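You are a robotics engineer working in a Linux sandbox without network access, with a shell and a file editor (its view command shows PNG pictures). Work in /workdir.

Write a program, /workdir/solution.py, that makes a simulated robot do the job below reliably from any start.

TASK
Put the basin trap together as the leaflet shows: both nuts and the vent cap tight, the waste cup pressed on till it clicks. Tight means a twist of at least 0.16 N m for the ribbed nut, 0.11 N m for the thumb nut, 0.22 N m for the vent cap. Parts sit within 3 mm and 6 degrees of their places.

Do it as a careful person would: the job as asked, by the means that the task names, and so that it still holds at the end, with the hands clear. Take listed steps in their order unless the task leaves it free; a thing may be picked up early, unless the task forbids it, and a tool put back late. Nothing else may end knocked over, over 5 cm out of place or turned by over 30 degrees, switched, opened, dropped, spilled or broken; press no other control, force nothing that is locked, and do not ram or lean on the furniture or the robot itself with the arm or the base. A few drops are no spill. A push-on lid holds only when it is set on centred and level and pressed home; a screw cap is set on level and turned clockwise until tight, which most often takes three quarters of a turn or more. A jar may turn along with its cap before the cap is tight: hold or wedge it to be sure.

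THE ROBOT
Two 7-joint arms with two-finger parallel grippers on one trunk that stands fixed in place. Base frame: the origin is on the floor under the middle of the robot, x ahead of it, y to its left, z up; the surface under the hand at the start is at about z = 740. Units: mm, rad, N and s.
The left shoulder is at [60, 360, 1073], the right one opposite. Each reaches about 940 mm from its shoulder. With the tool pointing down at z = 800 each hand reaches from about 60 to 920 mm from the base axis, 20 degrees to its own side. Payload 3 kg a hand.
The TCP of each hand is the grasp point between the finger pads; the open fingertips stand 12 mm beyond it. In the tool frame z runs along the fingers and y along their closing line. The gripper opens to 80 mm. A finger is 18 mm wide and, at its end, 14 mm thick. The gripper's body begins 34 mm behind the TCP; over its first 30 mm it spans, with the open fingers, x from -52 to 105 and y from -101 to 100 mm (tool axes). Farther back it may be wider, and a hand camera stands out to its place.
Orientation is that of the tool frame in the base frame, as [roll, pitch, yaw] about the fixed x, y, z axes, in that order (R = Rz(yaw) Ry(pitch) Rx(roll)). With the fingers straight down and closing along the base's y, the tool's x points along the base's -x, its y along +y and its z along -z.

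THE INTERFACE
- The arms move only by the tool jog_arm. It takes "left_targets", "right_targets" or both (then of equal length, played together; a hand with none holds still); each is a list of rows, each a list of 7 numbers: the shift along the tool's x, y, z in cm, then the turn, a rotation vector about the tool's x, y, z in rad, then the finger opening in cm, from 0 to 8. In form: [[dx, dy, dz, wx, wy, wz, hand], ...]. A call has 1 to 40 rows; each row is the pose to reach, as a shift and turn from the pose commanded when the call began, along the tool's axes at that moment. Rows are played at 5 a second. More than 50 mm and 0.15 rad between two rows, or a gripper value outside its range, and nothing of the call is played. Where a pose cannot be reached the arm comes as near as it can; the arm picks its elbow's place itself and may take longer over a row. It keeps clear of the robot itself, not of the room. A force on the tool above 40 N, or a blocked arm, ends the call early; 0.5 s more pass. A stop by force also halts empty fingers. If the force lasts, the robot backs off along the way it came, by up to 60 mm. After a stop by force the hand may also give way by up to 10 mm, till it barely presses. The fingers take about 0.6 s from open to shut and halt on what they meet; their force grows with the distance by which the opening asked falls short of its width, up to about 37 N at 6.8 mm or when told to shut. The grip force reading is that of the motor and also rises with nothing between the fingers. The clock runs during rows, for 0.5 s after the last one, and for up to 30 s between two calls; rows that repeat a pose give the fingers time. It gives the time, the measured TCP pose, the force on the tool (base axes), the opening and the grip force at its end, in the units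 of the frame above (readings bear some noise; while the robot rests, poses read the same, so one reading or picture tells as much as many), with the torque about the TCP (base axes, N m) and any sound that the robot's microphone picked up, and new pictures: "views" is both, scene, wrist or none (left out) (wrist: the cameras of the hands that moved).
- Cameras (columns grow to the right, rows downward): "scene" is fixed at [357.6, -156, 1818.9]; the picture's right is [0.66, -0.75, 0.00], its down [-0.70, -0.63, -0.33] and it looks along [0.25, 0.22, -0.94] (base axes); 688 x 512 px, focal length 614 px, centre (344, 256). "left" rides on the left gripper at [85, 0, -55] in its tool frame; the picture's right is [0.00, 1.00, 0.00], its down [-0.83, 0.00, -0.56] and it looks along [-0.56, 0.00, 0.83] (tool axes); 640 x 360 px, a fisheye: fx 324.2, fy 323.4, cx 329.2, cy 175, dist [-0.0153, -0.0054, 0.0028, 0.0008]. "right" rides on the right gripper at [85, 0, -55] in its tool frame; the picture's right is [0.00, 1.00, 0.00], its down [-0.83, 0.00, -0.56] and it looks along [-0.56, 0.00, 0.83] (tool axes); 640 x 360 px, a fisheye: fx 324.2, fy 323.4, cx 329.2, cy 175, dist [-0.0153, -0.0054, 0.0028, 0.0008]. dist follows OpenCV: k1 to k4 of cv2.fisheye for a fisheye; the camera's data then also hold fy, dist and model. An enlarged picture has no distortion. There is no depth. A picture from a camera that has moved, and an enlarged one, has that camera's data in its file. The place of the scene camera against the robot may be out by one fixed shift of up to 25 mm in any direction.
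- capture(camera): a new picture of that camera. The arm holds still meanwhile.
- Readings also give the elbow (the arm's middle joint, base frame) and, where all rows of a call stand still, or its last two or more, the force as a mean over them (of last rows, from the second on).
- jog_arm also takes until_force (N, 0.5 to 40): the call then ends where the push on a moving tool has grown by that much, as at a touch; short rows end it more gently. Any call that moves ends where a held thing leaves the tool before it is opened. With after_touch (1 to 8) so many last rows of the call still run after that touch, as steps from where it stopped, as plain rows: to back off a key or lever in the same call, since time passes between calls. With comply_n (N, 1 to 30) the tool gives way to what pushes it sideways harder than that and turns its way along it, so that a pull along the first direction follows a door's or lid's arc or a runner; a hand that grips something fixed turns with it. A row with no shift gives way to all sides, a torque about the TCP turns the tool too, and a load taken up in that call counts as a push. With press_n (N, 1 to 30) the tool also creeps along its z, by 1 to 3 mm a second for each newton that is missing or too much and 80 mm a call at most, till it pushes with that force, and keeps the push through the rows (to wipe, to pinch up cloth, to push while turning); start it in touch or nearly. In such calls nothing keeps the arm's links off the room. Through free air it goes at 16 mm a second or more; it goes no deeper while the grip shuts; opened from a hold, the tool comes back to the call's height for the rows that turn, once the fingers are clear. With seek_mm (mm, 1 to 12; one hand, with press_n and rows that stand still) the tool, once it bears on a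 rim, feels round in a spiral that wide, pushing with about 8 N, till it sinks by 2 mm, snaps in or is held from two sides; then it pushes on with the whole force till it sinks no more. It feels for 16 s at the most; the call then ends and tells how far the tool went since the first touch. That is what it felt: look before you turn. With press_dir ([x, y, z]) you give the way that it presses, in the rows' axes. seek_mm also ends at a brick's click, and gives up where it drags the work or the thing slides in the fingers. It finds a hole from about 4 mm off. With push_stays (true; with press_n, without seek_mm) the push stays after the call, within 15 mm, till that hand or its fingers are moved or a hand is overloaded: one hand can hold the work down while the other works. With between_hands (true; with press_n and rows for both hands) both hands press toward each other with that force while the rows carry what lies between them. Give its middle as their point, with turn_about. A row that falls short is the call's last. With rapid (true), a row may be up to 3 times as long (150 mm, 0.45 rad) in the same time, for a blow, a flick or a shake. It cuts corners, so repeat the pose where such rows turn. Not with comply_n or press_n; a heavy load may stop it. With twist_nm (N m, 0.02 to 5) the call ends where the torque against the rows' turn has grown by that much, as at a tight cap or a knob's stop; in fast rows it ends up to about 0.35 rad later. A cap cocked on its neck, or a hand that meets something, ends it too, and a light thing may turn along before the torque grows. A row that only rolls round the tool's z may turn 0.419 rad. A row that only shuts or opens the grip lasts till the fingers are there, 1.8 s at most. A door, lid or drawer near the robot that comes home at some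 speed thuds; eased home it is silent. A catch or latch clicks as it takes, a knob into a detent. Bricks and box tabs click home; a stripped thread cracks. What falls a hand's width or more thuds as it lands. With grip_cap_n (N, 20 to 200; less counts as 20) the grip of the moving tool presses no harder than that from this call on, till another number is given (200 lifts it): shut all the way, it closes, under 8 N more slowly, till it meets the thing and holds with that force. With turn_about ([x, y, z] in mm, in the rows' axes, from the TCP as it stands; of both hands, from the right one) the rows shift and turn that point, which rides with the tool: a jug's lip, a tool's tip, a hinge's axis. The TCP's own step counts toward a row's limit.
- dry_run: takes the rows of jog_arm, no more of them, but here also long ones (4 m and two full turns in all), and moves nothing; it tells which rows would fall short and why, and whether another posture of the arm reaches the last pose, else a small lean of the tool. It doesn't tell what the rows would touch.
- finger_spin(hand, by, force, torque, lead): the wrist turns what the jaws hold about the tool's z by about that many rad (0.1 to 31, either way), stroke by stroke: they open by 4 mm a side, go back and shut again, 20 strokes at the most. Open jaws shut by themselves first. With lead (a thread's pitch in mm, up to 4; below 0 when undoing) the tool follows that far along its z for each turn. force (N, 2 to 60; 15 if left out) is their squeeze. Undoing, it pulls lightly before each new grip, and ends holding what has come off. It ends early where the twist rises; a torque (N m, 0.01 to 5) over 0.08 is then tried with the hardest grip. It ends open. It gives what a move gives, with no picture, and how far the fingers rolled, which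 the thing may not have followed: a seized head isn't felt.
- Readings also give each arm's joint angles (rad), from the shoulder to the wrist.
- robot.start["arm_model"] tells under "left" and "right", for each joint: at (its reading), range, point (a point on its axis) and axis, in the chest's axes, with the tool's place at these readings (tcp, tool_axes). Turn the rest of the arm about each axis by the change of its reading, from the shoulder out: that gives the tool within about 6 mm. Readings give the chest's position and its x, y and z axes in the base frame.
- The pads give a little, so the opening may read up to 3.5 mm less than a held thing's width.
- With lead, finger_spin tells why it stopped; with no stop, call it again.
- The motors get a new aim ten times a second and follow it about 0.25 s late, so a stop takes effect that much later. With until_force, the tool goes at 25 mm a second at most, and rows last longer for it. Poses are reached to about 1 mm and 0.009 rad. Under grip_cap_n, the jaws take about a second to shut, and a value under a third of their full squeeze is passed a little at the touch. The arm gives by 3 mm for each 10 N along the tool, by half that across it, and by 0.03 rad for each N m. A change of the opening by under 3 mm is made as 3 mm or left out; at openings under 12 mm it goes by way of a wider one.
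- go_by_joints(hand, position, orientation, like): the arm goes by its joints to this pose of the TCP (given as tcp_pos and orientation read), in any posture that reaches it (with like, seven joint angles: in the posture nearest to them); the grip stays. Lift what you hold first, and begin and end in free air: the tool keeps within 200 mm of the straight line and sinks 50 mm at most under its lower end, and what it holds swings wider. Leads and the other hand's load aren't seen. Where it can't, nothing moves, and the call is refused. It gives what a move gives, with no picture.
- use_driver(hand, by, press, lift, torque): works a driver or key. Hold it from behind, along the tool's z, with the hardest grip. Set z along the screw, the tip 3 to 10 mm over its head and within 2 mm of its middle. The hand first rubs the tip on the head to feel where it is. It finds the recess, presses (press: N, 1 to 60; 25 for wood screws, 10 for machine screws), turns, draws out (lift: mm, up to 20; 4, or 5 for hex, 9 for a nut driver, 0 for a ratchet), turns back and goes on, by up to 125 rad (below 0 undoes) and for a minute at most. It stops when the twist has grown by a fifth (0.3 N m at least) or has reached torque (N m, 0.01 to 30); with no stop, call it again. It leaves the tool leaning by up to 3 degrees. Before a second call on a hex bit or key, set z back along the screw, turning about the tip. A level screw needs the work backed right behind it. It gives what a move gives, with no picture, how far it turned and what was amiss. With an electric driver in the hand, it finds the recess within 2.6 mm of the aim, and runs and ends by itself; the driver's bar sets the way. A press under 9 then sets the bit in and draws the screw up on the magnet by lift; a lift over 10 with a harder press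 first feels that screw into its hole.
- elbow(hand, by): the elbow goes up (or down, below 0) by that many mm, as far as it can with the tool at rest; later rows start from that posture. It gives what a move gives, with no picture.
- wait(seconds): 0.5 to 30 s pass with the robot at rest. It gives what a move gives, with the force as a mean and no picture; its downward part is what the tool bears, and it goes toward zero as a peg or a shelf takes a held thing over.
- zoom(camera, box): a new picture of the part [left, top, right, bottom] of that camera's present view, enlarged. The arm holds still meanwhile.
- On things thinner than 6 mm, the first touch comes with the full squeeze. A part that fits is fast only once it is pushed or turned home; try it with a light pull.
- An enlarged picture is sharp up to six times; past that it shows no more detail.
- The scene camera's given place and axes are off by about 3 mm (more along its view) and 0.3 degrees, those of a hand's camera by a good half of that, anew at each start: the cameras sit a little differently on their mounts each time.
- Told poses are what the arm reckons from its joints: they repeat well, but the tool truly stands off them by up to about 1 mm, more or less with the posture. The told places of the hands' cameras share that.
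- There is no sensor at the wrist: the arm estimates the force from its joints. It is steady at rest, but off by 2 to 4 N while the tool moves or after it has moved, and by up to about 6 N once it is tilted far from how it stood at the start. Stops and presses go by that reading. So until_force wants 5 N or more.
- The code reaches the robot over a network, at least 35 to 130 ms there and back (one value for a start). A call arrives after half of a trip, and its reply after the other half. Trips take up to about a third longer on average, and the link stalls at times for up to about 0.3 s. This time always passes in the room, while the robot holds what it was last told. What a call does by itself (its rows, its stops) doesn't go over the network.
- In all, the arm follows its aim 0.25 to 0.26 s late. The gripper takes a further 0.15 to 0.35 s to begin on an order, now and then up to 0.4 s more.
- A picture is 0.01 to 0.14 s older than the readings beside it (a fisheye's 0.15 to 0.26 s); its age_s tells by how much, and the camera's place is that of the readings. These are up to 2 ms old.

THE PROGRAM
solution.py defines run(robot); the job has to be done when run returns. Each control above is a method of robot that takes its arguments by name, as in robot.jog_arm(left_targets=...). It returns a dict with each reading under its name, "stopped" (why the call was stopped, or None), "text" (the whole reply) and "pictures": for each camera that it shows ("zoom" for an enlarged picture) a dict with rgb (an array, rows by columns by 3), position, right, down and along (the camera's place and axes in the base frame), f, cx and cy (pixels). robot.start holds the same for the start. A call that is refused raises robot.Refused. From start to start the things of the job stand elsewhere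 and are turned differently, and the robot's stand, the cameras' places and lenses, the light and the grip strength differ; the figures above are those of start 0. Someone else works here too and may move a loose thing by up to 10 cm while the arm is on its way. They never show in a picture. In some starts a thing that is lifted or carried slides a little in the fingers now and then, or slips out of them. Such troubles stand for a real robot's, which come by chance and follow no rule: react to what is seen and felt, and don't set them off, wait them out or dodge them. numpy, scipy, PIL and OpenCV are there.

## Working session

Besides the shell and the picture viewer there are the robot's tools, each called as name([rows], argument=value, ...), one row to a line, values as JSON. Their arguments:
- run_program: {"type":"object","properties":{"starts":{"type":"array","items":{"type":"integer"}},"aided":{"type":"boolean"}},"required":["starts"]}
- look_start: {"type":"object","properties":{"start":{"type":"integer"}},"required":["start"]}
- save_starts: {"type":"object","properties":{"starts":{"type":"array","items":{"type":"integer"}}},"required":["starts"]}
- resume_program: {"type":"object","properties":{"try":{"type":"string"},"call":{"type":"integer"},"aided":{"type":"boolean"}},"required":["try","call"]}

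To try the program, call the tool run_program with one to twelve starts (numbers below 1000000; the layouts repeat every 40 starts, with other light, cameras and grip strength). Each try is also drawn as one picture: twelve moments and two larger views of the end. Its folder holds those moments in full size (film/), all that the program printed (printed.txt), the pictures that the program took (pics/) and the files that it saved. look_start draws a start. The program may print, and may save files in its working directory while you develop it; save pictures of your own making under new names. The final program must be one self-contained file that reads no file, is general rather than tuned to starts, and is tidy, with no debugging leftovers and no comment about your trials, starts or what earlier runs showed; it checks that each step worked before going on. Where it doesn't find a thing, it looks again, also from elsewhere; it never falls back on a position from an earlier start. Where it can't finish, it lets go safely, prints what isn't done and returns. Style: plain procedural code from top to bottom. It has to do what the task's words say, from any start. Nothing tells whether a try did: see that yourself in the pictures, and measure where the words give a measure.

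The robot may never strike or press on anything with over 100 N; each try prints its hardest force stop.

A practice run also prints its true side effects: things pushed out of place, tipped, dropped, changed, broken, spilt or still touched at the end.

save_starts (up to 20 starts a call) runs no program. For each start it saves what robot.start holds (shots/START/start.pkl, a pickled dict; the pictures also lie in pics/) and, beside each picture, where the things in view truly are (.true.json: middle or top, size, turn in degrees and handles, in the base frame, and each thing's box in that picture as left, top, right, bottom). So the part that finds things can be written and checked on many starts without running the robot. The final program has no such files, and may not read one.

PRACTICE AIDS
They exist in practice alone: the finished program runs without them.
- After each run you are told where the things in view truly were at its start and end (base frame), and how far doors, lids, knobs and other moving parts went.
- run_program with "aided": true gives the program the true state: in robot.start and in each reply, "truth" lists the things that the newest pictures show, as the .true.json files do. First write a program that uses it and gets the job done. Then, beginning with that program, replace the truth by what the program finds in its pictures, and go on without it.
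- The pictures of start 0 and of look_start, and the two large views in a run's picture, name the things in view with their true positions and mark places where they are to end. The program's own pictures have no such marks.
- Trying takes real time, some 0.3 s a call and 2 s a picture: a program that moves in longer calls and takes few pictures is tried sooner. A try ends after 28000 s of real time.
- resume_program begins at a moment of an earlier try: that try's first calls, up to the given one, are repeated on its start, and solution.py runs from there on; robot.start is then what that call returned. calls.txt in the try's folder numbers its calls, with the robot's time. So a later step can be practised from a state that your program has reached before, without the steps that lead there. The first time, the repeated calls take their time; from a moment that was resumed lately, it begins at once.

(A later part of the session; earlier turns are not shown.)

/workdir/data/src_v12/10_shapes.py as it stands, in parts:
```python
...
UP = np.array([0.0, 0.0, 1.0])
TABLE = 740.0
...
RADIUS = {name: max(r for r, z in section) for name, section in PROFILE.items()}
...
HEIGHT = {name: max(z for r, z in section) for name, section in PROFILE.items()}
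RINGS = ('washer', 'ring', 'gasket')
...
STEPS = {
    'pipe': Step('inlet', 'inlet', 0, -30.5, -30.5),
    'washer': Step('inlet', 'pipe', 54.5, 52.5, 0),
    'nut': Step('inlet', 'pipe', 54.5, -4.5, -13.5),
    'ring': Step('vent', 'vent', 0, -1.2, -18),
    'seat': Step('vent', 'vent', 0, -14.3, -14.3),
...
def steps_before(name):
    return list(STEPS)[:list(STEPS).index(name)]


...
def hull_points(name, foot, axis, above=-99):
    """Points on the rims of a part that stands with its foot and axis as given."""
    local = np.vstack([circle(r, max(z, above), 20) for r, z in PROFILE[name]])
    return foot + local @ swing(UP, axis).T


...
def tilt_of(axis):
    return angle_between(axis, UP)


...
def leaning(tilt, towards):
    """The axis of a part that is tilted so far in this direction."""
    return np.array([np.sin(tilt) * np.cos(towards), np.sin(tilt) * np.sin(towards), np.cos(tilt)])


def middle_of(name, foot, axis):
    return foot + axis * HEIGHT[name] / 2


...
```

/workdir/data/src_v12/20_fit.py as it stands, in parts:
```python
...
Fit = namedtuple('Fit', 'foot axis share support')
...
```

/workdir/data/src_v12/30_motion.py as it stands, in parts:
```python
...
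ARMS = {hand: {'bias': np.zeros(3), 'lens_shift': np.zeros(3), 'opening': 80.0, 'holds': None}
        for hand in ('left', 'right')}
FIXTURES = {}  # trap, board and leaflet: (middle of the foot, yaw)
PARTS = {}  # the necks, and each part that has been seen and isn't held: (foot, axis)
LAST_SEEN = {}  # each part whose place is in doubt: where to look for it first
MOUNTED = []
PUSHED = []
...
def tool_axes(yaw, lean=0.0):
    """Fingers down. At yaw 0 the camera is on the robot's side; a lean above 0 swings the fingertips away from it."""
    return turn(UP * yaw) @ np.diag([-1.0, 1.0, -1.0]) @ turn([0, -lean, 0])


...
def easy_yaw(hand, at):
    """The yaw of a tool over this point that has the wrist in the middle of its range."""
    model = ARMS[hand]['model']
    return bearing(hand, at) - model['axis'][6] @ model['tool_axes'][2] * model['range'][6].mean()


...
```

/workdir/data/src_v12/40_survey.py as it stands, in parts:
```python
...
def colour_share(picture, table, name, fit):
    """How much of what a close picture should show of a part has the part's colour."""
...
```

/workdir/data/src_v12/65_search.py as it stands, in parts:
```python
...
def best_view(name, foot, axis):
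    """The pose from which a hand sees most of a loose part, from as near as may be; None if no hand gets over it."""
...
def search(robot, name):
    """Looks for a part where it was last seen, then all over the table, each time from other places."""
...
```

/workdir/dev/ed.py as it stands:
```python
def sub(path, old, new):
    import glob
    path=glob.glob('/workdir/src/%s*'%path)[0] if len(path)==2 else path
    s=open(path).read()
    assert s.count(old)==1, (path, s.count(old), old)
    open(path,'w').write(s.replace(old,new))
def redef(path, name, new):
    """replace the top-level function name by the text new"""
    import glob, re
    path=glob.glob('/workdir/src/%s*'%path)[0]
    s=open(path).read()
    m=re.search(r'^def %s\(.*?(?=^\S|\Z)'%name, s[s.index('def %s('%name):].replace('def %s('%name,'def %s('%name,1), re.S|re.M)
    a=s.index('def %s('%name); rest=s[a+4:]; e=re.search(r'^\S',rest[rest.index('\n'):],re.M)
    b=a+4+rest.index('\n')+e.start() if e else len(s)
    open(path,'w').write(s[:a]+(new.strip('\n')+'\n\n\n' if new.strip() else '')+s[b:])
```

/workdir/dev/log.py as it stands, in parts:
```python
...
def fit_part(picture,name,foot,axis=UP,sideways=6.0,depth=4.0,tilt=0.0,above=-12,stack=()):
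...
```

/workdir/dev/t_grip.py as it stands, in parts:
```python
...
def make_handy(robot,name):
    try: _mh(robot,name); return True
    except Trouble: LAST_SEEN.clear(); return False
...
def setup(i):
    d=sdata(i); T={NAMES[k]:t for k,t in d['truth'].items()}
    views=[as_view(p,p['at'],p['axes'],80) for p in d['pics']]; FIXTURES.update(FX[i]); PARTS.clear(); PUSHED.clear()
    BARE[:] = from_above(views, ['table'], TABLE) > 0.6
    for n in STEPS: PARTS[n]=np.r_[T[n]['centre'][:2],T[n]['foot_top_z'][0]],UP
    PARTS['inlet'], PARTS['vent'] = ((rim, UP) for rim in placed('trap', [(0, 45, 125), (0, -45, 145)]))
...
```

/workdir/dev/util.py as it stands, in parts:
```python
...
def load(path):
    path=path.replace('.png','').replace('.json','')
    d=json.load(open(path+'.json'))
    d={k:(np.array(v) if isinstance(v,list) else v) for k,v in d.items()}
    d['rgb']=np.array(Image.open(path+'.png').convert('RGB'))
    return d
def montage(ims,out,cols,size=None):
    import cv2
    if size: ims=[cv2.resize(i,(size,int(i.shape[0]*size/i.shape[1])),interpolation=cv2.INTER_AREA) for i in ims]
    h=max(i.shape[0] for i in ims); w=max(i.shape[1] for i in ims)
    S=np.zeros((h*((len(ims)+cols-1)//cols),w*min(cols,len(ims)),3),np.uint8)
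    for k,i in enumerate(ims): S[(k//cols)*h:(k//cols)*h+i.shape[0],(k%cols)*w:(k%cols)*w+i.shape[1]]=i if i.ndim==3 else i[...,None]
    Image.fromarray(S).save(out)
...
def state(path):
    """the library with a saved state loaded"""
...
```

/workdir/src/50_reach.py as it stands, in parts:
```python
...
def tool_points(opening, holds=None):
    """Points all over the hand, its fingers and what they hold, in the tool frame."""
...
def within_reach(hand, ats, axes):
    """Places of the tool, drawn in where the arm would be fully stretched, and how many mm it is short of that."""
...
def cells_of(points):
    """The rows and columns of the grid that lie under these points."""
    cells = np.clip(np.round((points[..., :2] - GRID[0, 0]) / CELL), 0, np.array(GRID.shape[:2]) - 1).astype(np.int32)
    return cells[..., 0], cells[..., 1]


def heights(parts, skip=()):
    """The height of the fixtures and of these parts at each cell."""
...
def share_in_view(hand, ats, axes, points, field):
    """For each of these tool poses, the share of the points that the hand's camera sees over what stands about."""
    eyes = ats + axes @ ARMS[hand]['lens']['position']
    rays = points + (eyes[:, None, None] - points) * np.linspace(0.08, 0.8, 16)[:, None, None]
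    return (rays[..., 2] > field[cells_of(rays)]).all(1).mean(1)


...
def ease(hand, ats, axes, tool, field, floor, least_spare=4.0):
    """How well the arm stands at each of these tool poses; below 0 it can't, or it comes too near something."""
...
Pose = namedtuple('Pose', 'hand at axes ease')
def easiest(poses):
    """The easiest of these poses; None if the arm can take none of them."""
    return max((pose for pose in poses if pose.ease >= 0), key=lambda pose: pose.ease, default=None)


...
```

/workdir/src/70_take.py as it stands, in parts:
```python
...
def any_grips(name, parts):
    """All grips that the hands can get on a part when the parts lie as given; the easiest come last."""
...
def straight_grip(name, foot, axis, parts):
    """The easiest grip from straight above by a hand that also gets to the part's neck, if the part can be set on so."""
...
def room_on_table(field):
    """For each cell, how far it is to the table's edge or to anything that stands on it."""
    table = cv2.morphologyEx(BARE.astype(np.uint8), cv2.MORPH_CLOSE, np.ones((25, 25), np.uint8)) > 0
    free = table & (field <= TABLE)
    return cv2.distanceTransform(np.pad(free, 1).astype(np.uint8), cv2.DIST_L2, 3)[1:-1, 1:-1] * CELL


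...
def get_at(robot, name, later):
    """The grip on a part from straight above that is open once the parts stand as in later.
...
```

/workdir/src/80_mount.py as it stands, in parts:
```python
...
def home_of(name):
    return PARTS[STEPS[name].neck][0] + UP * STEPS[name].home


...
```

View /workdir/runs/085_start75/film.png

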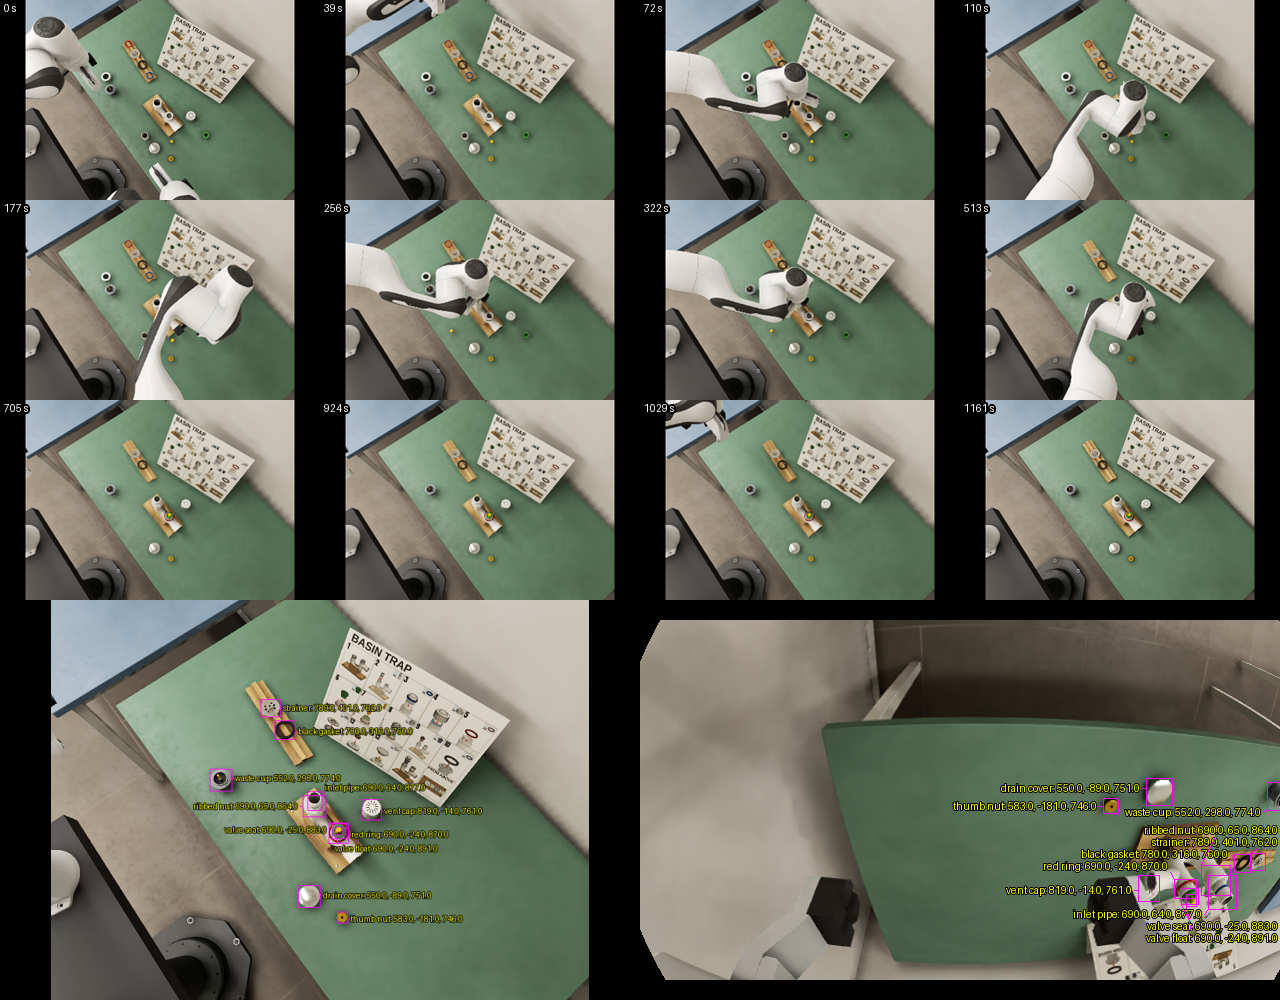

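```bash
cd /workdir; cat dev/t_shift.py dev/t_grip.py | cut -c1-260; ls runs/085_start75/state*; cat > /tmp/t75.py <<'E'
import sys; sys.path.insert(0,'dev')
import util, numpy as np
L=util.state('085_start75/state_216.pkl'); globals().update(L)
foot=np.array([820,-13,740.]); print('view',best_view('cap',foot,UP))
for h in ARMS: print(h, within_reach(h, foot+UP*86, tool_axes(0))[1])
PARTS['cap']=foot,UP; g=any_grips('cap',PARTS); print(len(g), g[-1:] )
E
python3 /tmp/t75.py; grep -n "force" runs/085_start75/log.txt | grep -v until_force | cut -c1-250
```

```text
import sys; sys.path.insert(0,'dev')
from t_grip import *
rng=np.random.default_rng(int(sys.argv[1]))
for rep in range(int(sys.argv[2])):
    i=int(rng.integers(20)); setup(i); t0=time.time()
    for _ in range(50):
        d=np.r_[rng.choice([-100,-50,0,50,100],2),0.]; m=FIXTURES['trap'][0]+d
        ok=all(max(within_reach(h,PARTS[n][0]+d+UP*(GRIP[n][0]+12),tool_axes(0))[1] for h in ARMS)>-15 for n in STEPS)
        if d.any() and 480<m[0]<800 and -240<m[1]<130 and ok: break
    else: continue
    for n in PARTS: PARTS[n]=PARTS[n][0]+d,UP
    for n in FIXTURES: FIXTURES[n]=FIXTURES[n][0]+d,FIXTURES[n][1]
    BARE[:]=cv2.warpAffine(BARE.astype(np.uint8),np.float32([[1,0,d[1]/3],[0,1,d[0]/3]]),BARE.shape[::-1])>0
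    print(i,d[:2],m[:2],end=': ')
    for cur in STEPS: make_handy(None,cur)
    for cur in STEPS:
        for _ in range(3):
            g=straight_grip(cur,*PARTS[cur],PARTS)
            if g: break
            if not (bring(None,cur,PARTS) or make_room(None,cur)): print('[%s NO WAY %s]'%(cur,PARTS[cur][0]),end=' '); break
        if cur=='thumb':
            for h in ARMS: ARMS[h]['joints']=elbow_up(h,*[x[None] for x in resting_pose(h)])[0][0]
            try: a,b,w=share_out_hands(); print('(holder %s %d)'%(b,len(w)),end=' ')
            except Trouble: print('(NO HOLDER)',end=' ')
        PARTS[cur]=home_of(cur),UP
        if not viewpoints(cur,home_of(cur)): print('[NO VIEW]',end=' ')
    print('%.0fs'%(time.time()-t0),flush=True)
import sys,time,pickle; sys.path.insert(0,'dev')
from util import *; import cv2
L=lib('80'); globals().update(L)
np.set_printoptions(suppress=True,linewidth=220,precision=2)
class R: start=pickle.load(open('shots/11/start.pkl','rb'))
read_start(R)
FX=pickle.load(open('data/fixtures.pkl','rb'))
def fake_take(robot,name,g):
    print('[bring %s %s lean %.2f'%(name,g.hand,-np.arcsin(g.axes[2,0])),end=' '); ARMS[g.hand]['holds']=hold_of(name,*PARTS[name],g.at,g.axes); del PARTS[name]
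def fake_put(robot,d):
    a=ARMS[d.hand]; h,a['holds']=a['holds'],None; foot=d.at+d.axes@h['foot']; ax=d.axes@h['axis']
    print('->',foot.round(),'tilt %.2f]'%tilt_of(ax),end=' '); PARTS[h['name']]=np.r_[foot[:2],740],UP
def fake_push(robot,place):
    if PUSHED: return False
    PUSHED.append('leaflet'); m,yaw=FIXTURES['leaflet']; sg=np.sign(((place-m)@turn(UP*yaw))[1])
    FIXTURES['leaflet']=placed('leaflet',[35,-sg*6,0]),yaw-sg*0.105; print('[push]',end=' '); return True
def fake_search(robot,name): LAST_SEEN.pop(name)
_mh=make_handy
def make_handy(robot,name):
    try: _mh(robot,name); return True
    except Trouble: LAST_SEEN.clear(); return False
def fake_shove(robot,name):
    w=way_to_shove(name,PARTS)
    if w: PARTS[name]=PARTS[name][0]+w[1]-15*unit(w[1]),PARTS[name][1]; print('[shove %d]'%np.linalg.norm(w[1]),end=' ')
    return bool(w)
L['shove']=fake_shove; L['search']=fake_search; L['push_leaflet']=fake_push; L['take']=fake_take; L['put_down']=fake_put
def setup(i):
    d=sdata(i); T={NAMES[k]:t for k,t in d['truth'].items()}
    views=[as_view(p,p['at'],p['axes'],80) for p in d['pics']]; FIXTURES.update(FX[i]); PARTS.clear(); PUSHED.clear()
    BARE[:] = from_above(views, ['table'], TABLE) > 0.6
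    for n in STEPS: PARTS[n]=np.r_[T[n]['centre'][:2],T[n]['foot_top_z'][0]],UP
    PARTS['inlet'], PARTS['vent'] = ((rim, UP) for rim in placed('trap', [(0, 45, 125), (0, -45, 145)]))
if __name__=='__main__':
  for i in [int(a) for a in sys.argv[1:]]:
    setup(i); t0=time.time()
    print(i,FIXTURES['trap'][0][:2],end=': ')
    for cur in STEPS: make_handy(None,cur)
    for cur in STEPS:
        g=straight_grip(cur,*PARTS[cur],PARTS)
        if not g:
            if not bring(None,cur,PARTS): print('[%s NO WAY]'%cur,end=' ')
        else:
            h,at,ax,_=g; j,_=elbow_up(h,at[None],ax[None]); sp=within_reach(h,at[None],ax[None])[1]; rm=room(arm_points(h,j,tool_points(open_for(cur)+4)),heights(PARTS,[cur]),PARTS[cur][0][2])
            print('%s:%s%s'%(cur[:4],h[0],'' if rm[0]>=9 and sp[0]>15 else '(room %d spare %d)'%(rm[0],sp[0])),end=' ')
        if cur=='thumb':
            for h in ARMS: ARMS[h]['joints']=elbow_up(h,*[x[None] for x in resting_pose(h)])[0][0]
            for hand,holder in (('right','left'),('left','right')):
                w=easiest(over_neck(hand,'thumb',PARTS)) and side_holds(holder,hand)
                if w: print('(holder %s %d ways, dir %s)'%(holder,len(w),w[0][1][:,2]),end=' '); break
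            else: print('(NO HOLDER)',end=' ')
        PARTS[cur]=home_of(cur),UP
        if not viewpoints(cur,home_of(cur)): print('[NO VIEW]',end=' ')
    print('%.0fs'%(time.time()-t0),flush=True)
runs/085_start75/state_103.pkl
runs/085_start75/state_125.pkl
runs/085_start75/state_152.pkl
runs/085_start75/state_174.pkl
runs/085_start75/state_193.pkl
runs/085_start75/state_212.pkl
runs/085_start75/state_216.pkl
runs/085_start75/state_249.pkl
runs/085_start75/state_283.pkl
runs/085_start75/state_311.pkl
runs/085_start75/state_338.pkl
runs/085_start75/state_370.pkl
runs/085_start75/state_372.pkl
runs/085_start75/state_402.pkl
runs/085_start75/state_404.pkl
runs/085_start75/state_54.pkl
runs/085_start75/state_70.pkl
runs/085_start75/state_83.pkl
view None
left -40.31720123472644
right -28.93962459724594
7 [Pose(hand='right', at=array([819.94, -15.58, 777.21]), axes=array([[-0.02, -1.  ,  0.02],
       [-0.76,  0.02,  0.64],
       [-0.64,  0.  , -0.76]]), ease=np.float64(13.059206972302896))]
106:[147 t390] spin<screw_tight finger_spin l [690.   65.5 885.4] w 64.9 F [-2.2  0.  -0.2] {'by': 20, 'torque': 0.3} ['stopped: the force on the tool passed its limit at 40 N (the readings are from after the stop); the commanded pose is now the meas
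```

```bash
cd /workdir; cat > /tmp/e.py <<'E'
import sys; sys.path.insert(0,'dev')
from ed import *
redef('65','best_view','''
def best_view(name, foot, axis):
    """The pose from which a hand sees most of a loose part, from as near and as straight above as may be; or None."""
    points, field, poses = hull_points(name, foot, axis), heights(PARTS), []
    top = np.r_[middle_of(name, foot, axis)[:2], points[:, 2].max()]
    for hand in ARMS:
        for rise, lean in [(rise, lean) for lean in (0, 0.35, 0.7) for rise in (45, 85, 125, 165)]:
            frames = np.array([tool_axes(easy_yaw(hand, top) + yaw, lean) for yaw in np.linspace(-2.2, 2.2, 23)])
            ats = top - rise * frames[..., 2]
            merits = ease(hand, ats, frames, tool_points(80), field, TABLE, -20)
            gains = 30 * share_in_view(hand, ats, frames, points, field) + (165 - rise) / 10 + 30 * (0.7 - lean)
            poses += [Pose(hand, *choice) for choice in zip(ats, frames, np.where(merits < 0, -1, merits + gains))]
    return easiest(poses)
''')
E
python3 /tmp/e.py; time python3 /tmp/t75.py | head -4
cat > /tmp/t_moved.py <<'E'
import glob,re,numpy as np,json
for f in sorted(glob.glob('/workdir/runs/0[3-8]*/log.txt')):
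    if f.split('/')[-2][:3] in ('053','055','056','057','073','044','045','046','060','061','062','063','064','065'): continue
    L=open(f).read().split('\n'); seen=set()
    first=next((l for l in L if re.search(r'-> pipe\[',l)),None)
    if not first: continue
    P={m[0]:np.array([int(m[1]),int(m[2])]) for m in re.findall(r'(\w+)\[(\d+), (-?\d+), \d+\]',first)}
    for l in L:
        m=re.search(r'FIT \d+ aim_at (\w+) .*share ([\d.]+).*true \[([\d.]+), (-?[\d.]+), ([\d.]+)\] tilt (\d+)',l)
        if m and m[1] not in seen and m[1] in P:
            seen.add(m[1]); t=np.array([float(m[3]),float(m[4])]); d=np.linalg.norm(t-P[m[1]])
            if d>15: print(f.split('/')[-2],m[1],P[m[1]],t,round(d),'reach',round(min(np.hypot(t[0]-60,t[1]-s) for s in (360,-360))),m[2])
E
python3 /tmp/t_moved.py; ls -d runs/0[3-8]* | wc -l
```

```text
view Pose(hand='right', at=array([809.4 , -24.22, 823.07]), axes=array([[-0.65, -0.73,  0.24],
       [-0.68,  0.69,  0.25],
       [-0.34,  0.  , -0.94]]), ease=np.float64(72.3869057996107))
left -40.31720123472644
033_start40 cup [650 558] [807. 482.] 174 reach 757 0.95
034_start40 cover [ 622 -282] [ 554. -300.] 70 reach 498 0.73
035_start40 cover [ 496 -231] [ 554. -300.] 90 reach 498 0.70
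035_start40 ring [628 132] [710. 480.] 358 reach 661 0.97
036_start40 ring [633 134] [710. 480.] 354 reach 661 0.97
038_start45 thumb [ 616 -256] [ 598. -171.] 87 reach 570 0.03
040_start40 thumb [463 -18] [570. 169.] 215 reach 545 0.92
042_start127 seat [ 531 -399] [ 582. -449.] 71 reach 530 0.18
042_start130 seat [ 362 -114] [276. -70.] 97 reach 362 0.13
043_start126 cover [780 -92] [804. -16.] 80 reach 820 0.22
043_start128 seat [ 829 -233] [ 822. -169.] 64 reach 786 0.06
047_start287 cup [384 124] [420.  89.] 50 reach 451 0.18
047_start293 cup [605 418] [669. 463.] 78 reach 618 0.05
049_start179 cup [509 231] [547. 270.] 54 reach 495 0.97
049_start179 pipe [478  72] [574.  21.] 109 reach 616 0.99
050_start333 cup [609 414] [703. 437.] 97 reach 648 0.08
058_start570 cup [557 374] [500. 363.] 58 reach 440 0.10
058_start572 thumb [ 734 -116] [ 781. -200.] 96 reach 739 0.15
066_start223 nut [624 259] [524. 253.] 100 reach 476 0.03
066_start224 cap [ 720 -319] [ 769. -339.] 53 reach 709 0.24
066_start229 thumb [ 576 -245] [ 492. -198.] 96 reach 461 0.25
071_start722 thumb [ 564 -423] [ 492. -385.] 81 reach 433 0.02
071_start729 seat [ 534 -193] [ 516. -245.] 55 reach 470 0.28
071_start730 cap [ 550 -226] [ 600. -187.] 63 reach 567 0.27
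077_start746 cap [ 420 -365] [ 399. -413.] 52 reach 343 0.12
085_start74 thumb [ 423 -134] [430. -76.] 58 reach 466 0.04
085_start75 cap [800 -73] [819. -14.] 62 reach 834 0.25
085_start79 seat [525 -74] [584. -25.] 77 reach 622 0.00
282
real	0m4.310s
user	0m4.201s
sys	0m0.284s
```

```bash
cd /workdir; cat > dev/t_moved.py <<'E'
import sys; sys.path.insert(0,'dev')
from t_grip import *
import io, contextlib
rng=np.random.default_rng(int(sys.argv[1])); n=bad=0; t00=time.time()
while time.time()-t00<float(sys.argv[2]):
    i=int(rng.integers(20)); setup(i); LAST_SEEN.clear(); MOUNTED.clear()
    with contextlib.redirect_stdout(io.StringIO()):
        for cur in STEPS: make_handy(None,cur)
    P0=dict(PARTS); F0=dict(FIXTURES); PU=list(PUSHED)
    for rep in range(12):
        PARTS.clear(); PARTS.update(P0); FIXTURES.update(F0); PUSHED[:]=PU; LAST_SEEN.clear(); MOUNTED.clear()
        name=rng.choice([k for k in STEPS if PARTS[k][0][2]<745])
        for cur in steps_before(name): PARTS[cur]=home_of(cur),UP; MOUNTED.append(cur)
        a=rng.uniform(0,6.283); foot=PARTS[name][0]+rng.uniform(50,100)*np.array([np.cos(a),np.sin(a),0])
        if room_on_table(heights(PARTS,[name]))[cells_of(foot)]<RADIUS[name]+15: continue
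        PARTS[name]=foot,UP; n+=1; t0=time.time(); out=io.StringIO(); res='ok'
        if straight_grip(name,foot,UP,PARTS): continue
        rest=dict(PARTS); del PARTS[name]; v=best_view(name,foot,UP); PARTS[name]=foot,UP
        with contextlib.redirect_stdout(out):
            try: get_at(None,name,{})
            except Trouble: res='NO WAY'
        if not v: res+=' NO VIEW'
        bad+=res!='ok'
        print(i,name,foot[:2].round(),'trap',FIXTURES['trap'][0][:2],'reach %d'%min(np.hypot(foot[0]-60,foot[1]-s) for s in (360,-360)),res,out.getvalue()[:120] if res!='ok' else '','%.0fs'%(time.time()-t0),flush=True)
print(n,bad)
E
(OMP_NUM_THREADS=1 python3 dev/t_moved.py 1 400 > /tmp/mv1.txt 2>&1 &); sed -n '93,162p' runs/085_start33/log.txt | cut -c1-230 | grep -v "sup -[3-9][0-9]"; sed -n '100,108p' runs/085_start75/log.txt | cut -c1-420
```

```text
[128 t305] !! TROUBLE in mount the ribbed nut slipped out of the fingers
[128 t305] == mount nut
[128 t305] == search nut
[134 t325]   FIT 29 examine nut [693.59 169.29 860.46] d(tool) [-5.5 -0.6 -8.9] tilt [-0.1 -0.3] up 0 share 0.60 sup -15 col 0.33  true [717.0, 377.0, 764.0] tilt 34
[134 t325]   FIT 30 examine nut [693.72 172.21 865.19] d(tool) [ -8.1   0.6 -13.7] tilt [ 9.9 -2.4] up 10 share 0.54 sup -20 col 0.20  true [717.0, 377.0, 764.0] tilt 34
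[134 t325]   FIT 31 examine nut [692.71 168.06 868.12] d(tool) [-4.  -0.4 -8.6] tilt [-0.1 -0.3] up 0 share 0.52 sup -22 col 0.23  true [717.0, 377.0, 764.0] tilt 34
[134 t325]   FIT 32 examine nut [696.96 175.28 868.8 ] d(tool) [-12.3  -0.7  -9.3] tilt [20.4  0.6] up 21 share 0.55 sup -15 col 0.48  true [717.0, 377.0, 764.0] tilt 34
[134 t325]   FIT 33 examine nut [692.51 167.85 868.41] d(tool) [-3.7 -0.3 -0.9] tilt [-0.1 -0.3] up 0 share 0.50 sup -25 col 0.22  true [717.0, 377.0, 764.0] tilt 34
[134 t325]   FIT 34 examine nut [697.08 175.55 868.42] d(tool) [-12.6  -0.7  -0.9] tilt [20.6  0.4] up 21 share 0.48 sup -23 col 0.48  true [717.0, 377.0, 764.0] tilt 34
[142 t347]   -> nut[717, 381, 740]0.45 ring[758, 545, 757]0.82 seat[598, 39, 740]0.82 float[510, 50, 740]0.91 cap[535, -78, 740]0.96 cup[555, 179, 740]0.93 gasket[756, 389, 757]0.53 strainer[757, 469, 757]0.82 thumb[591, 89, 740]0
[162 t400]   -> nut[718, 380, 740]0.36 ring[758, 546, 757]0.82 seat[599, 38, 740]0.86 float[511, 52, 740]0.84 cap[535, -77, 740]0.89 cup[557, 180, 740]0.85 gasket[758, 389, 757]0.51 strainer[758, 471, 757]0.85 thumb[592, 91, 740]0
[164 t410] go_by_joints<park go_by_joints r [ 349.  -430.2 1122.7] w 79.4 F [ 0.3 -0.2  0.7]  
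[166 t416]   FIT 42 examine nut [713.05 364.49 759.47] d(tool) [-4.9 -1.   6.4] tilt [-10.1  55.8] up 82 share 0.32 sup -27 col 0.77  true [717.0, 377.0, 764.0] tilt 34
[166 t416] !! TROUBLE in search the ribbed nut is not to be seen
[166 t416] !! TROUBLE in mount the ribbed nut is not to be seen
[166 t416] == mount nut
[166 t416] == search nut
[169 t425]   FIT 54 examine nut [691.53 157.77 852.35] d(tool) [-6.7 -2.4  7.1] tilt [15.3  5.1] up 16 share 0.48 sup -23 col 0.67  true [717.0, 377.0, 764.0] tilt 34
[169 t425]   FIT 56 examine nut [691.68 158.88 868.51] d(tool) [-5.7 -1.7 -1. ] tilt [11.5  3.3] up 12 share 0.49 sup -29 col 0.45  true [717.0, 377.0, 764.0] tilt 34
[173 t442] raise_elbow<travel elbow r [675.8 150.4 930.4] w 79.4 F [ 0.9 -0.7  2.9] {'by': 200} ['right hand out of reach, approached as far as the arm can: row 1']
[174 t442]   FIT 57 examine nut [693.57 169.56 860.06] d(tool) [-5.7 -0.4 -8.6] tilt [0.1 0.1] up 0 share 0.60 sup -14 col 0.33  true [717.0, 377.0, 764.0] tilt 34
[174 t442]   FIT 58 examine nut [699.1  176.95 850.14] d(tool) [-14.8  -1.7   1.3] tilt [25.1  3.5] up 26 share 0.49 sup -15 col 0.65  true [717.0, 377.0, 764.0] tilt 34
[174 t442]   FIT 59 examine nut [692.44 167.81 868.38] d(tool) [-3.6 -0.2 -8.9] tilt [0.1 0.1] up 0 share 0.51 sup -25 col 0.21  true [717.0, 377.0, 764.0] tilt 34
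[174 t442]   FIT 60 examine nut [696.48 175.   869.29] d(tool) [-11.8  -0.3  -9.8] tilt [20.9  1. ] up 21 share 0.55 sup -18 col 0.48  true [717.0, 377.0, 764.0] tilt 34
[174 t442]   FIT 61 examine nut [692.35 167.66 868.57] d(tool) [-3.4 -0.2 -1.1] tilt [0.1 0.1] up 0 share 0.51 sup -25 col 0.20  true [717.0, 377.0, 764.0] tilt 34
[174 t442]   FIT 62 examine nut [696.53 175.04 869.13] d(tool) [-11.9  -0.4  -1.6] tilt [20.6  1. ] up 21 share 0.56 sup -18 col 0.48  true [717.0, 377.0, 764.0] tilt 34
[182 t465] raise_elbow<travel elbow l [ 726.9  219.2 1100.2] w 80.0 F [-0.1  1.1 -0.2] {'by': 200} ['left hand out of reach, approached as far as the arm can: row 1']
[183 t465]   -> nut[717, 382, 740]0.45 ring[758, 545, 757]0.80 seat[597, 39, 740]0.82 float[510, 51, 740]0.90 cap[535, -78, 740]0.96 cup[555, 179, 740]0.93 gasket[756, 389, 757]0.53 strainer[757, 469, 757]0.82 thumb[591, 89, 740]0
[203 t518]   -> nut[719, 382, 740]0.36 ring[758, 546, 757]0.82 seat[599, 40, 740]0.87 float[511, 52, 740]0.87 cap[536, -77, 740]0.91 cup[555, 179, 740]0.86 gasket[758, 389, 757]0.48 strainer[758, 470, 757]0.83 thumb[592, 90, 740]0
[139 t339] spin<set_on finger_spin l [689.9  65.5 888.1] w 65.3 F [-2.4  0.  -1.7] {'by': 3, 'torque': 0.3, 'lead': 3} ['fingers rolled: 3.002', 'strokes: 3']
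[140 t341] let_go<set_on  l [689.9  65.5 888.1] w 78.4 F [-2.5  0.  -1.7]  
[141 t342] let_go<set_on  l [690.2  65.5 922.9] w 78.4 F [-0.9 -1.1 -1.3]  
[144 t350] screw_tight<finish  l [689.6  65.6 890.5] w 65.3 F [-1.4 -0.9  1. ] {'until_force': 6} 
[145 t352] screw_tight<finish  l [690.2  65.3 885.3] w 65.3 F [-1.8 -0.8  0.1] {'until_force': 5} ['TOUCH']
[146 t354] screw_tight<finish  l [690.2  65.4 885.3] w 50.8 F [-1.7 -0.9 -0.2]  
[147 t390] spin<screw_tight finger_spin l [690.   65.5 885.4] w 64.9 F [-2.2  0.  -0.2] {'by': 20, 'torque': 0.3} ['stopped: the force on the tool passed its limit at 40 N (the readings are from after the stop); the commanded pose is now the measured one', 'fingers rolled: 9.25', 'strokes: 4']
[148 t432] spin<screw_tight finger_spin l [689.9  64.8 885.5] w 75.7 F [-0.3  0.6 -1.1] {'by': 20, 'torque': 0.3} ['fingers rolled: 6.353', 'strokes: 5', 'stopped: the twist at the wrist rose to the torque asked for']
[149 t434] screw_tight<finish  l [689.9  64.8 885.5] w 75.7 F [-0.2  0.5 -0.8]  
```

```bash
cd /workdir; grep "FIT.*nut" runs/085_start33/log.txt | grep -E " (69[0-9]|7[0-4][0-9])\.[0-9]+ +(3[4-9][0-9]|4[01][0-9])" | cut -c1-200 | head -24; python3 - <<'E'
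import sys; sys.path.insert(0,'dev')
import util,glob,numpy as np
from PIL import Image
fs=[glob.glob('runs/085_start33/fit_%03d_*.jpg'%k)[0] for k in (42,43,44,45)]
util.montage([np.array(Image.open(f)) for f in fs],'/tmp/m.png',2,520)
E
```

```text
(no output)
```

View /tmp/m.png

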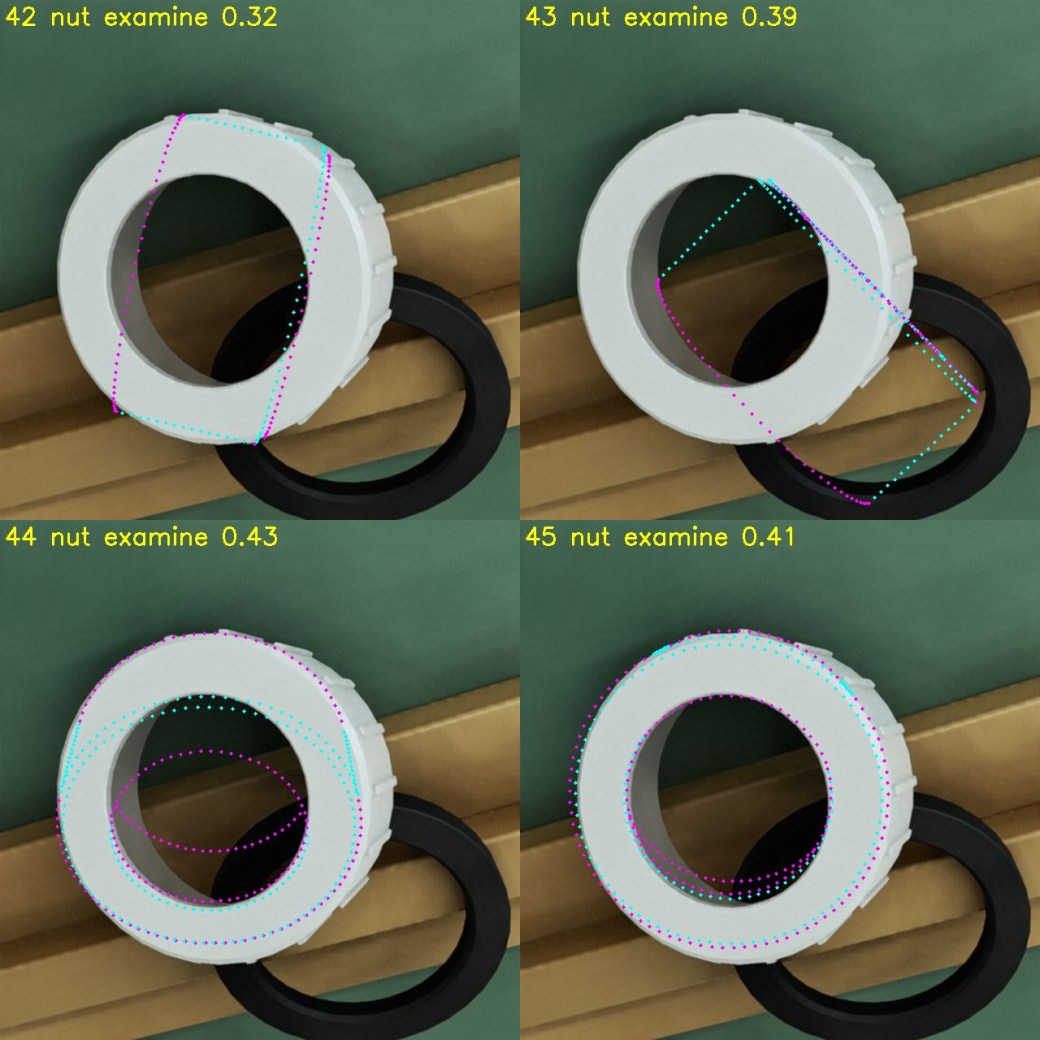

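```bash
cd /workdir; cat > dev/t_exam0.py <<'E'
import sys,glob,re,pickle; sys.path.insert(0,'dev')
import numpy as np, util
L=util.lib(); globals().update(L)
cases=[]
for f in sorted(glob.glob('runs/0[4-8]*/log.txt')):
    groups={}
    for l in open(f):
        m=re.match(r'\[(\d+) t\d+\]   FIT (\d+) examine (\w+) .*share ([\d.]+) sup (-?\d+) col ([\d.]+) +true \[([\d.]+), (-?[\d.]+), ([\d.]+)\] tilt (\d+)',l)
        if m: groups.setdefault(m[1],[]).append(m.groups())
    for c,g in groups.items():
        name=g[0][2]; true=np.array(g[0][6:9],float); tilt=int(g[0][9])
        p=f.replace('log.txt','fit_%03d_%s.pkl'%(int(g[0][1]),name))
        try: d=pickle.load(open(p,'rb'))
        except Exception: continue
        mid=middle_of(name,d['foot'],d['axis']); off=np.linalg.norm((mid-true)[:2]); dz=abs(mid[2]-true[2])
        ok=any(float(x[3])>0.72 and float(x[5])>0.35 for x in g)
        cases.append(dict(run=f.split('/')[1],call=int(c),name=name,true=true,tilt=tilt,off=off,dz=dz,ok=ok,ids=[int(x[1]) for x in g],mid=mid))
pickle.dump(cases,open('data/exam_cases.pkl','wb'))
near=[c for c in cases if c['off']<25 and c['dz']<40]
print(len(cases),len(near),sum(c['ok'] for c in near),'far accepted',sum(c['ok'] for c in cases if c['off']>60))
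seen={}
for c in near:
    if not c['ok']: seen.setdefault((c['run'],c['name'],tuple(c['true']),c['tilt']),[]).append(c['call'])
for k,v in seen.items(): print(k[0],k[1],[int(x) for x in k[2]],k[3],v[:6])
print('FAR', [(c['run'],c['name'],c['call']) for c in cases if c['off']>60 and c['ok']])
E
python3 dev/t_exam0.py; cat /tmp/mv1.txt | cut -c1-200
```

```text
1019 679 635 far accepted 18
044_start164 washer [539, 21, 744] 0 [685, 706, 717, 739]
050_start288 gasket [687, 133, 753] 20 [275, 338, 360]
050_start294 ring [688, -23, 760] 126 [145, 148, 172, 187, 220, 245]
053_start406 seat [842, -129, 755] 73 [396]
053_start414 seat [841, -374, 755] 73 [414]
053_start414 cap [422, -173, 763] 90 [558, 579, 598, 619, 641]
085_start33 nut [717, 377, 764] 34 [144, 166, 185, 206, 224, 245]
FAR [('053_start404', 'cover', 1123), ('053_start404', 'cover', 1144), ('053_start404', 'cover', 1158), ('053_start404', 'cover', 1179), ('053_start404', 'cover', 1193), ('053_start404', 'cover', 1214), ('053_start406', 'thumb', 781), ('053_start406', 'thumb', 802), ('053_start406', 'thumb', 839), ('053_start406', 'thumb', 852), ('053_start406', 'cover', 900), ('053_start406', 'cover', 924), ('053_start406', 'cover', 939), ('053_start406', 'cover', 966), ('053_start406', 'cover', 977), ('053_start406', 'cover', 1003), ('085_start75', 'cap', 370), ('085_start75', 'cap', 402)]
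9 thumb [ 635. -163.] trap [540. -28.] reach 607 ok  5s
```

```bash
cd /workdir; cat > dev/t_exam.py <<'E'
import sys,glob,pickle,time; sys.path.insert(0,'dev')
import numpy as np, util, cv2
L=util.lib(); globals().update(L); np.set_printoptions(suppress=True,precision=2,linewidth=200)
PARTS['inlet']=PARTS['vent']=(np.zeros(3),UP)
cases=pickle.load(open('data/exam_cases.pkl','rb'))
def load(c):
    ds=[pickle.load(open('runs/%s/fit_%03d_%s.pkl'%(c['run'],k,c['name']),'rb')) for k in c['ids']]
    p=dict(ds[0]['pic']); p['rgb']=cv2.imdecode(p['rgb'],1); p['hidden']=cv2.imdecode(p['hidden'],0)
    return p,ds
def show(tag,c,p,d,fits,t):
    f=max(fits,key=lambda f:f.support); g=max(fits,key=lambda f:f.share)
    print('   %s n%d %.0fs'%(tag,len(fits),time.time()-t),*['| off %.0f tilt %.0f share %.2f sup %.0f col %.2f'%(np.linalg.norm(middle_of(c['name'],x.foot,x.axis)-c['true']),np.degrees(tilt_of(x.axis)),x.share,x.support,colour_share(p,d['tint'],c['name'],x)) for x in (f,g)],flush=True)
if __name__=='__main__':
  sel=[c for c in cases if c['off']<25 and c['dz']<40 and not c['ok'] and c['name'] not in RINGS]
  if sys.argv[1]=='neg':
    sel=[c for c in cases if c['off']>60 and c['mid'][2]<800 and c['name'] not in RINGS]; sel=sel[::max(1,len(sel)//25)]
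  for c in sel[:int(sys.argv[2])]:
    p,ds=load(c); n=c['name']; print(c['run'],c['call'],n,c['tilt']); fits=[Fit(*d['out']) for d in ds]; show('old',c,p,ds[0],fits,time.time())
    t=time.time(); axes=[leaning(tilt,a) for tilt,k in ((0.6,6),(1.15,9),(2,9),(2.55,6)) for a in np.arange(k)*2*np.pi/k]
    mid=c['mid']+UP*4
    new=[fit_part(p,n,mid-a*HEIGHT[n]/2,a,8,10,0.3,-99) for a in axes]; show('grid',c,p,ds[0],new,t)
    t=time.time(); best=sorted(new,key=lambda f:-f.support)[:2]; show('grid+',c,p,ds[0],[fit_part(p,n,f.foot,f.axis,4,8,0.2,-99) for f in best],t)
E
OMP_NUM_THREADS=1 python3 dev/t_exam.py pos 10; cat /tmp/mv1.txt | cut -c1-200
```

```text
053_start406 396 seat 73
   old n8 0s | off 3 tilt 93 share 0.50 sup -14 col 0.75 | off 9 tilt 107 share 0.55 sup -17 col 0.96
   grid n30 12s | off 1 tilt 73 share 0.93 sup 62 col 0.92 | off 1 tilt 73 share 0.93 sup 62 col 0.92
   grid+ n2 1s | off 1 tilt 73 share 0.92 sup 60 col 0.92 | off 1 tilt 73 share 0.92 sup 60 col 0.92
053_start414 414 seat 73
   old n6 0s | off 11 tilt 152 share 0.55 sup -15 col 0.90 | off 11 tilt 152 share 0.55 sup -15 col 0.90
   grid n30 13s | off 2 tilt 72 share 0.94 sup 46 col 0.97 | off 2 tilt 72 share 0.94 sup 46 col 0.97
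   grid+ n2 1s | off 2 tilt 72 share 0.95 sup 46 col 0.98 | off 2 tilt 72 share 0.96 sup 46 col 0.98
053_start414 558 cap 90
   old n10 0s | off 6 tilt 63 share 0.59 sup -6 col 0.93 | off 6 tilt 63 share 0.59 sup -6 col 0.93
   grid n30 14s | off 3 tilt 86 share 0.78 sup 18 col 0.94 | off 1 tilt 90 share 0.82 sup 17 col 0.88
   grid+ n2 1s | off 1 tilt 90 share 0.84 sup 18 col 0.89 | off 1 tilt 90 share 0.84 sup 18 col 0.89
053_start414 579 cap 90
   old n8 0s | off 17 tilt 69 share 0.64 sup 5 col 0.81 | off 17 tilt 69 share 0.64 sup 5 col 0.81
   grid n30 13s | off 2 tilt 86 share 0.79 sup 17 col 0.94 | off 1 tilt 90 share 0.83 sup 14 col 0.88
   grid+ n2 1s | off 1 tilt 90 share 0.84 sup 18 col 0.88 | off 1 tilt 90 share 0.84 sup 18 col 0.88
053_start414 598 cap 90
   old n10 0s | off 7 tilt 69 share 0.60 sup -5 col 0.93 | off 8 tilt 69 share 0.60 sup -5 col 0.94
   grid n30 13s | off 1 tilt 90 share 0.85 sup 21 col 0.89 | off 1 tilt 90 share 0.85 sup 21 col 0.89
   grid+ n2 1s | off 1 tilt 90 share 1.00 sup 44 col 0.81 | off 1 tilt 90 share 1.00 sup 44 col 0.81
053_start414 619 cap 90
   old n8 0s | off 9 tilt 69 share 0.53 sup -13 col 0.94 | off 9 tilt 69 share 0.53 sup -13 col 0.94
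   grid n30 13s | off 3 tilt 86 share 0.81 sup 19 col 0.94 | off 1 tilt 90 share 0.82 sup 16 col 0.88
   grid+ n2 1s | off 1 tilt 90 share 0.82 sup 16 col 0.88 | off 1 tilt 90 share 0.82 sup 15 col 0.88
053_start414 641 cap 90
   old n10 0s | off 8 tilt 69 share 0.56 sup -10 col 0.94 | off 8 tilt 69 share 0.56 sup -10 col 0.94
   grid n30 13s | off 1 tilt 90 share 0.82 sup 17 col 0.88 | off 1 tilt 90 share 0.82 sup 17 col 0.88
   grid+ n2 1s | off 1 tilt 90 share 0.83 sup 18 col 0.88 | off 1 tilt 90 share 0.83 sup 18 col 0.88
085_start33 144 nut 34
   old n6 0s | off 19 tilt 25 share 0.49 sup -39 col 0.85 | off 19 tilt 25 share 0.49 sup -39 col 0.85
   grid n30 17s | off 0 tilt 33 share 0.95 sup 76 col 0.91 | off 0 tilt 33 share 0.95 sup 76 col 0.91
   grid+ n2 1s | off 0 tilt 33 share 0.95 sup 75 col 0.91 | off 0 tilt 33 share 0.95 sup 75 col 0.91
085_start33 166 nut 34
   old n10 0s | off 4 tilt 82 share 0.32 sup -27 col 0.77 | off 13 tilt 0 share 0.43 sup -59 col 0.88
   grid n30 17s | off 0 tilt 33 share 0.95 sup 65 col 0.92 | off 0 tilt 33 share 0.95 sup 65 col 0.92
   grid+ n2 1s | off 0 tilt 33 share 0.94 sup 64 col 0.92 | off 0 tilt 33 share 0.94 sup 64 col 0.92
085_start33 185 nut 34
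   old n6 0s | off 6 tilt 159 share 0.38 sup -54 col 0.76 | off 4 tilt 24 share 0.44 sup -57 col 0.90
   grid n30 17s | off 0 tilt 33 share 0.93 sup 68 col 0.90 | off 0 tilt 33 share 0.93 sup 68 col 0.90
   grid+ n2 1s | off 0 tilt 33 share 0.93 sup 69 col 0.90 | off 0 tilt 33 share 0.93 sup 69 col 0.90
9 thumb [ 635. -163.] trap [540. -28.] reach 607 ok  5s
18 cap [ 713. -177.] trap [786.  71.] reach 677 ok  8s
18 cap [ 710. -234.] trap [786.  71.] reach 661 ok  9s
```

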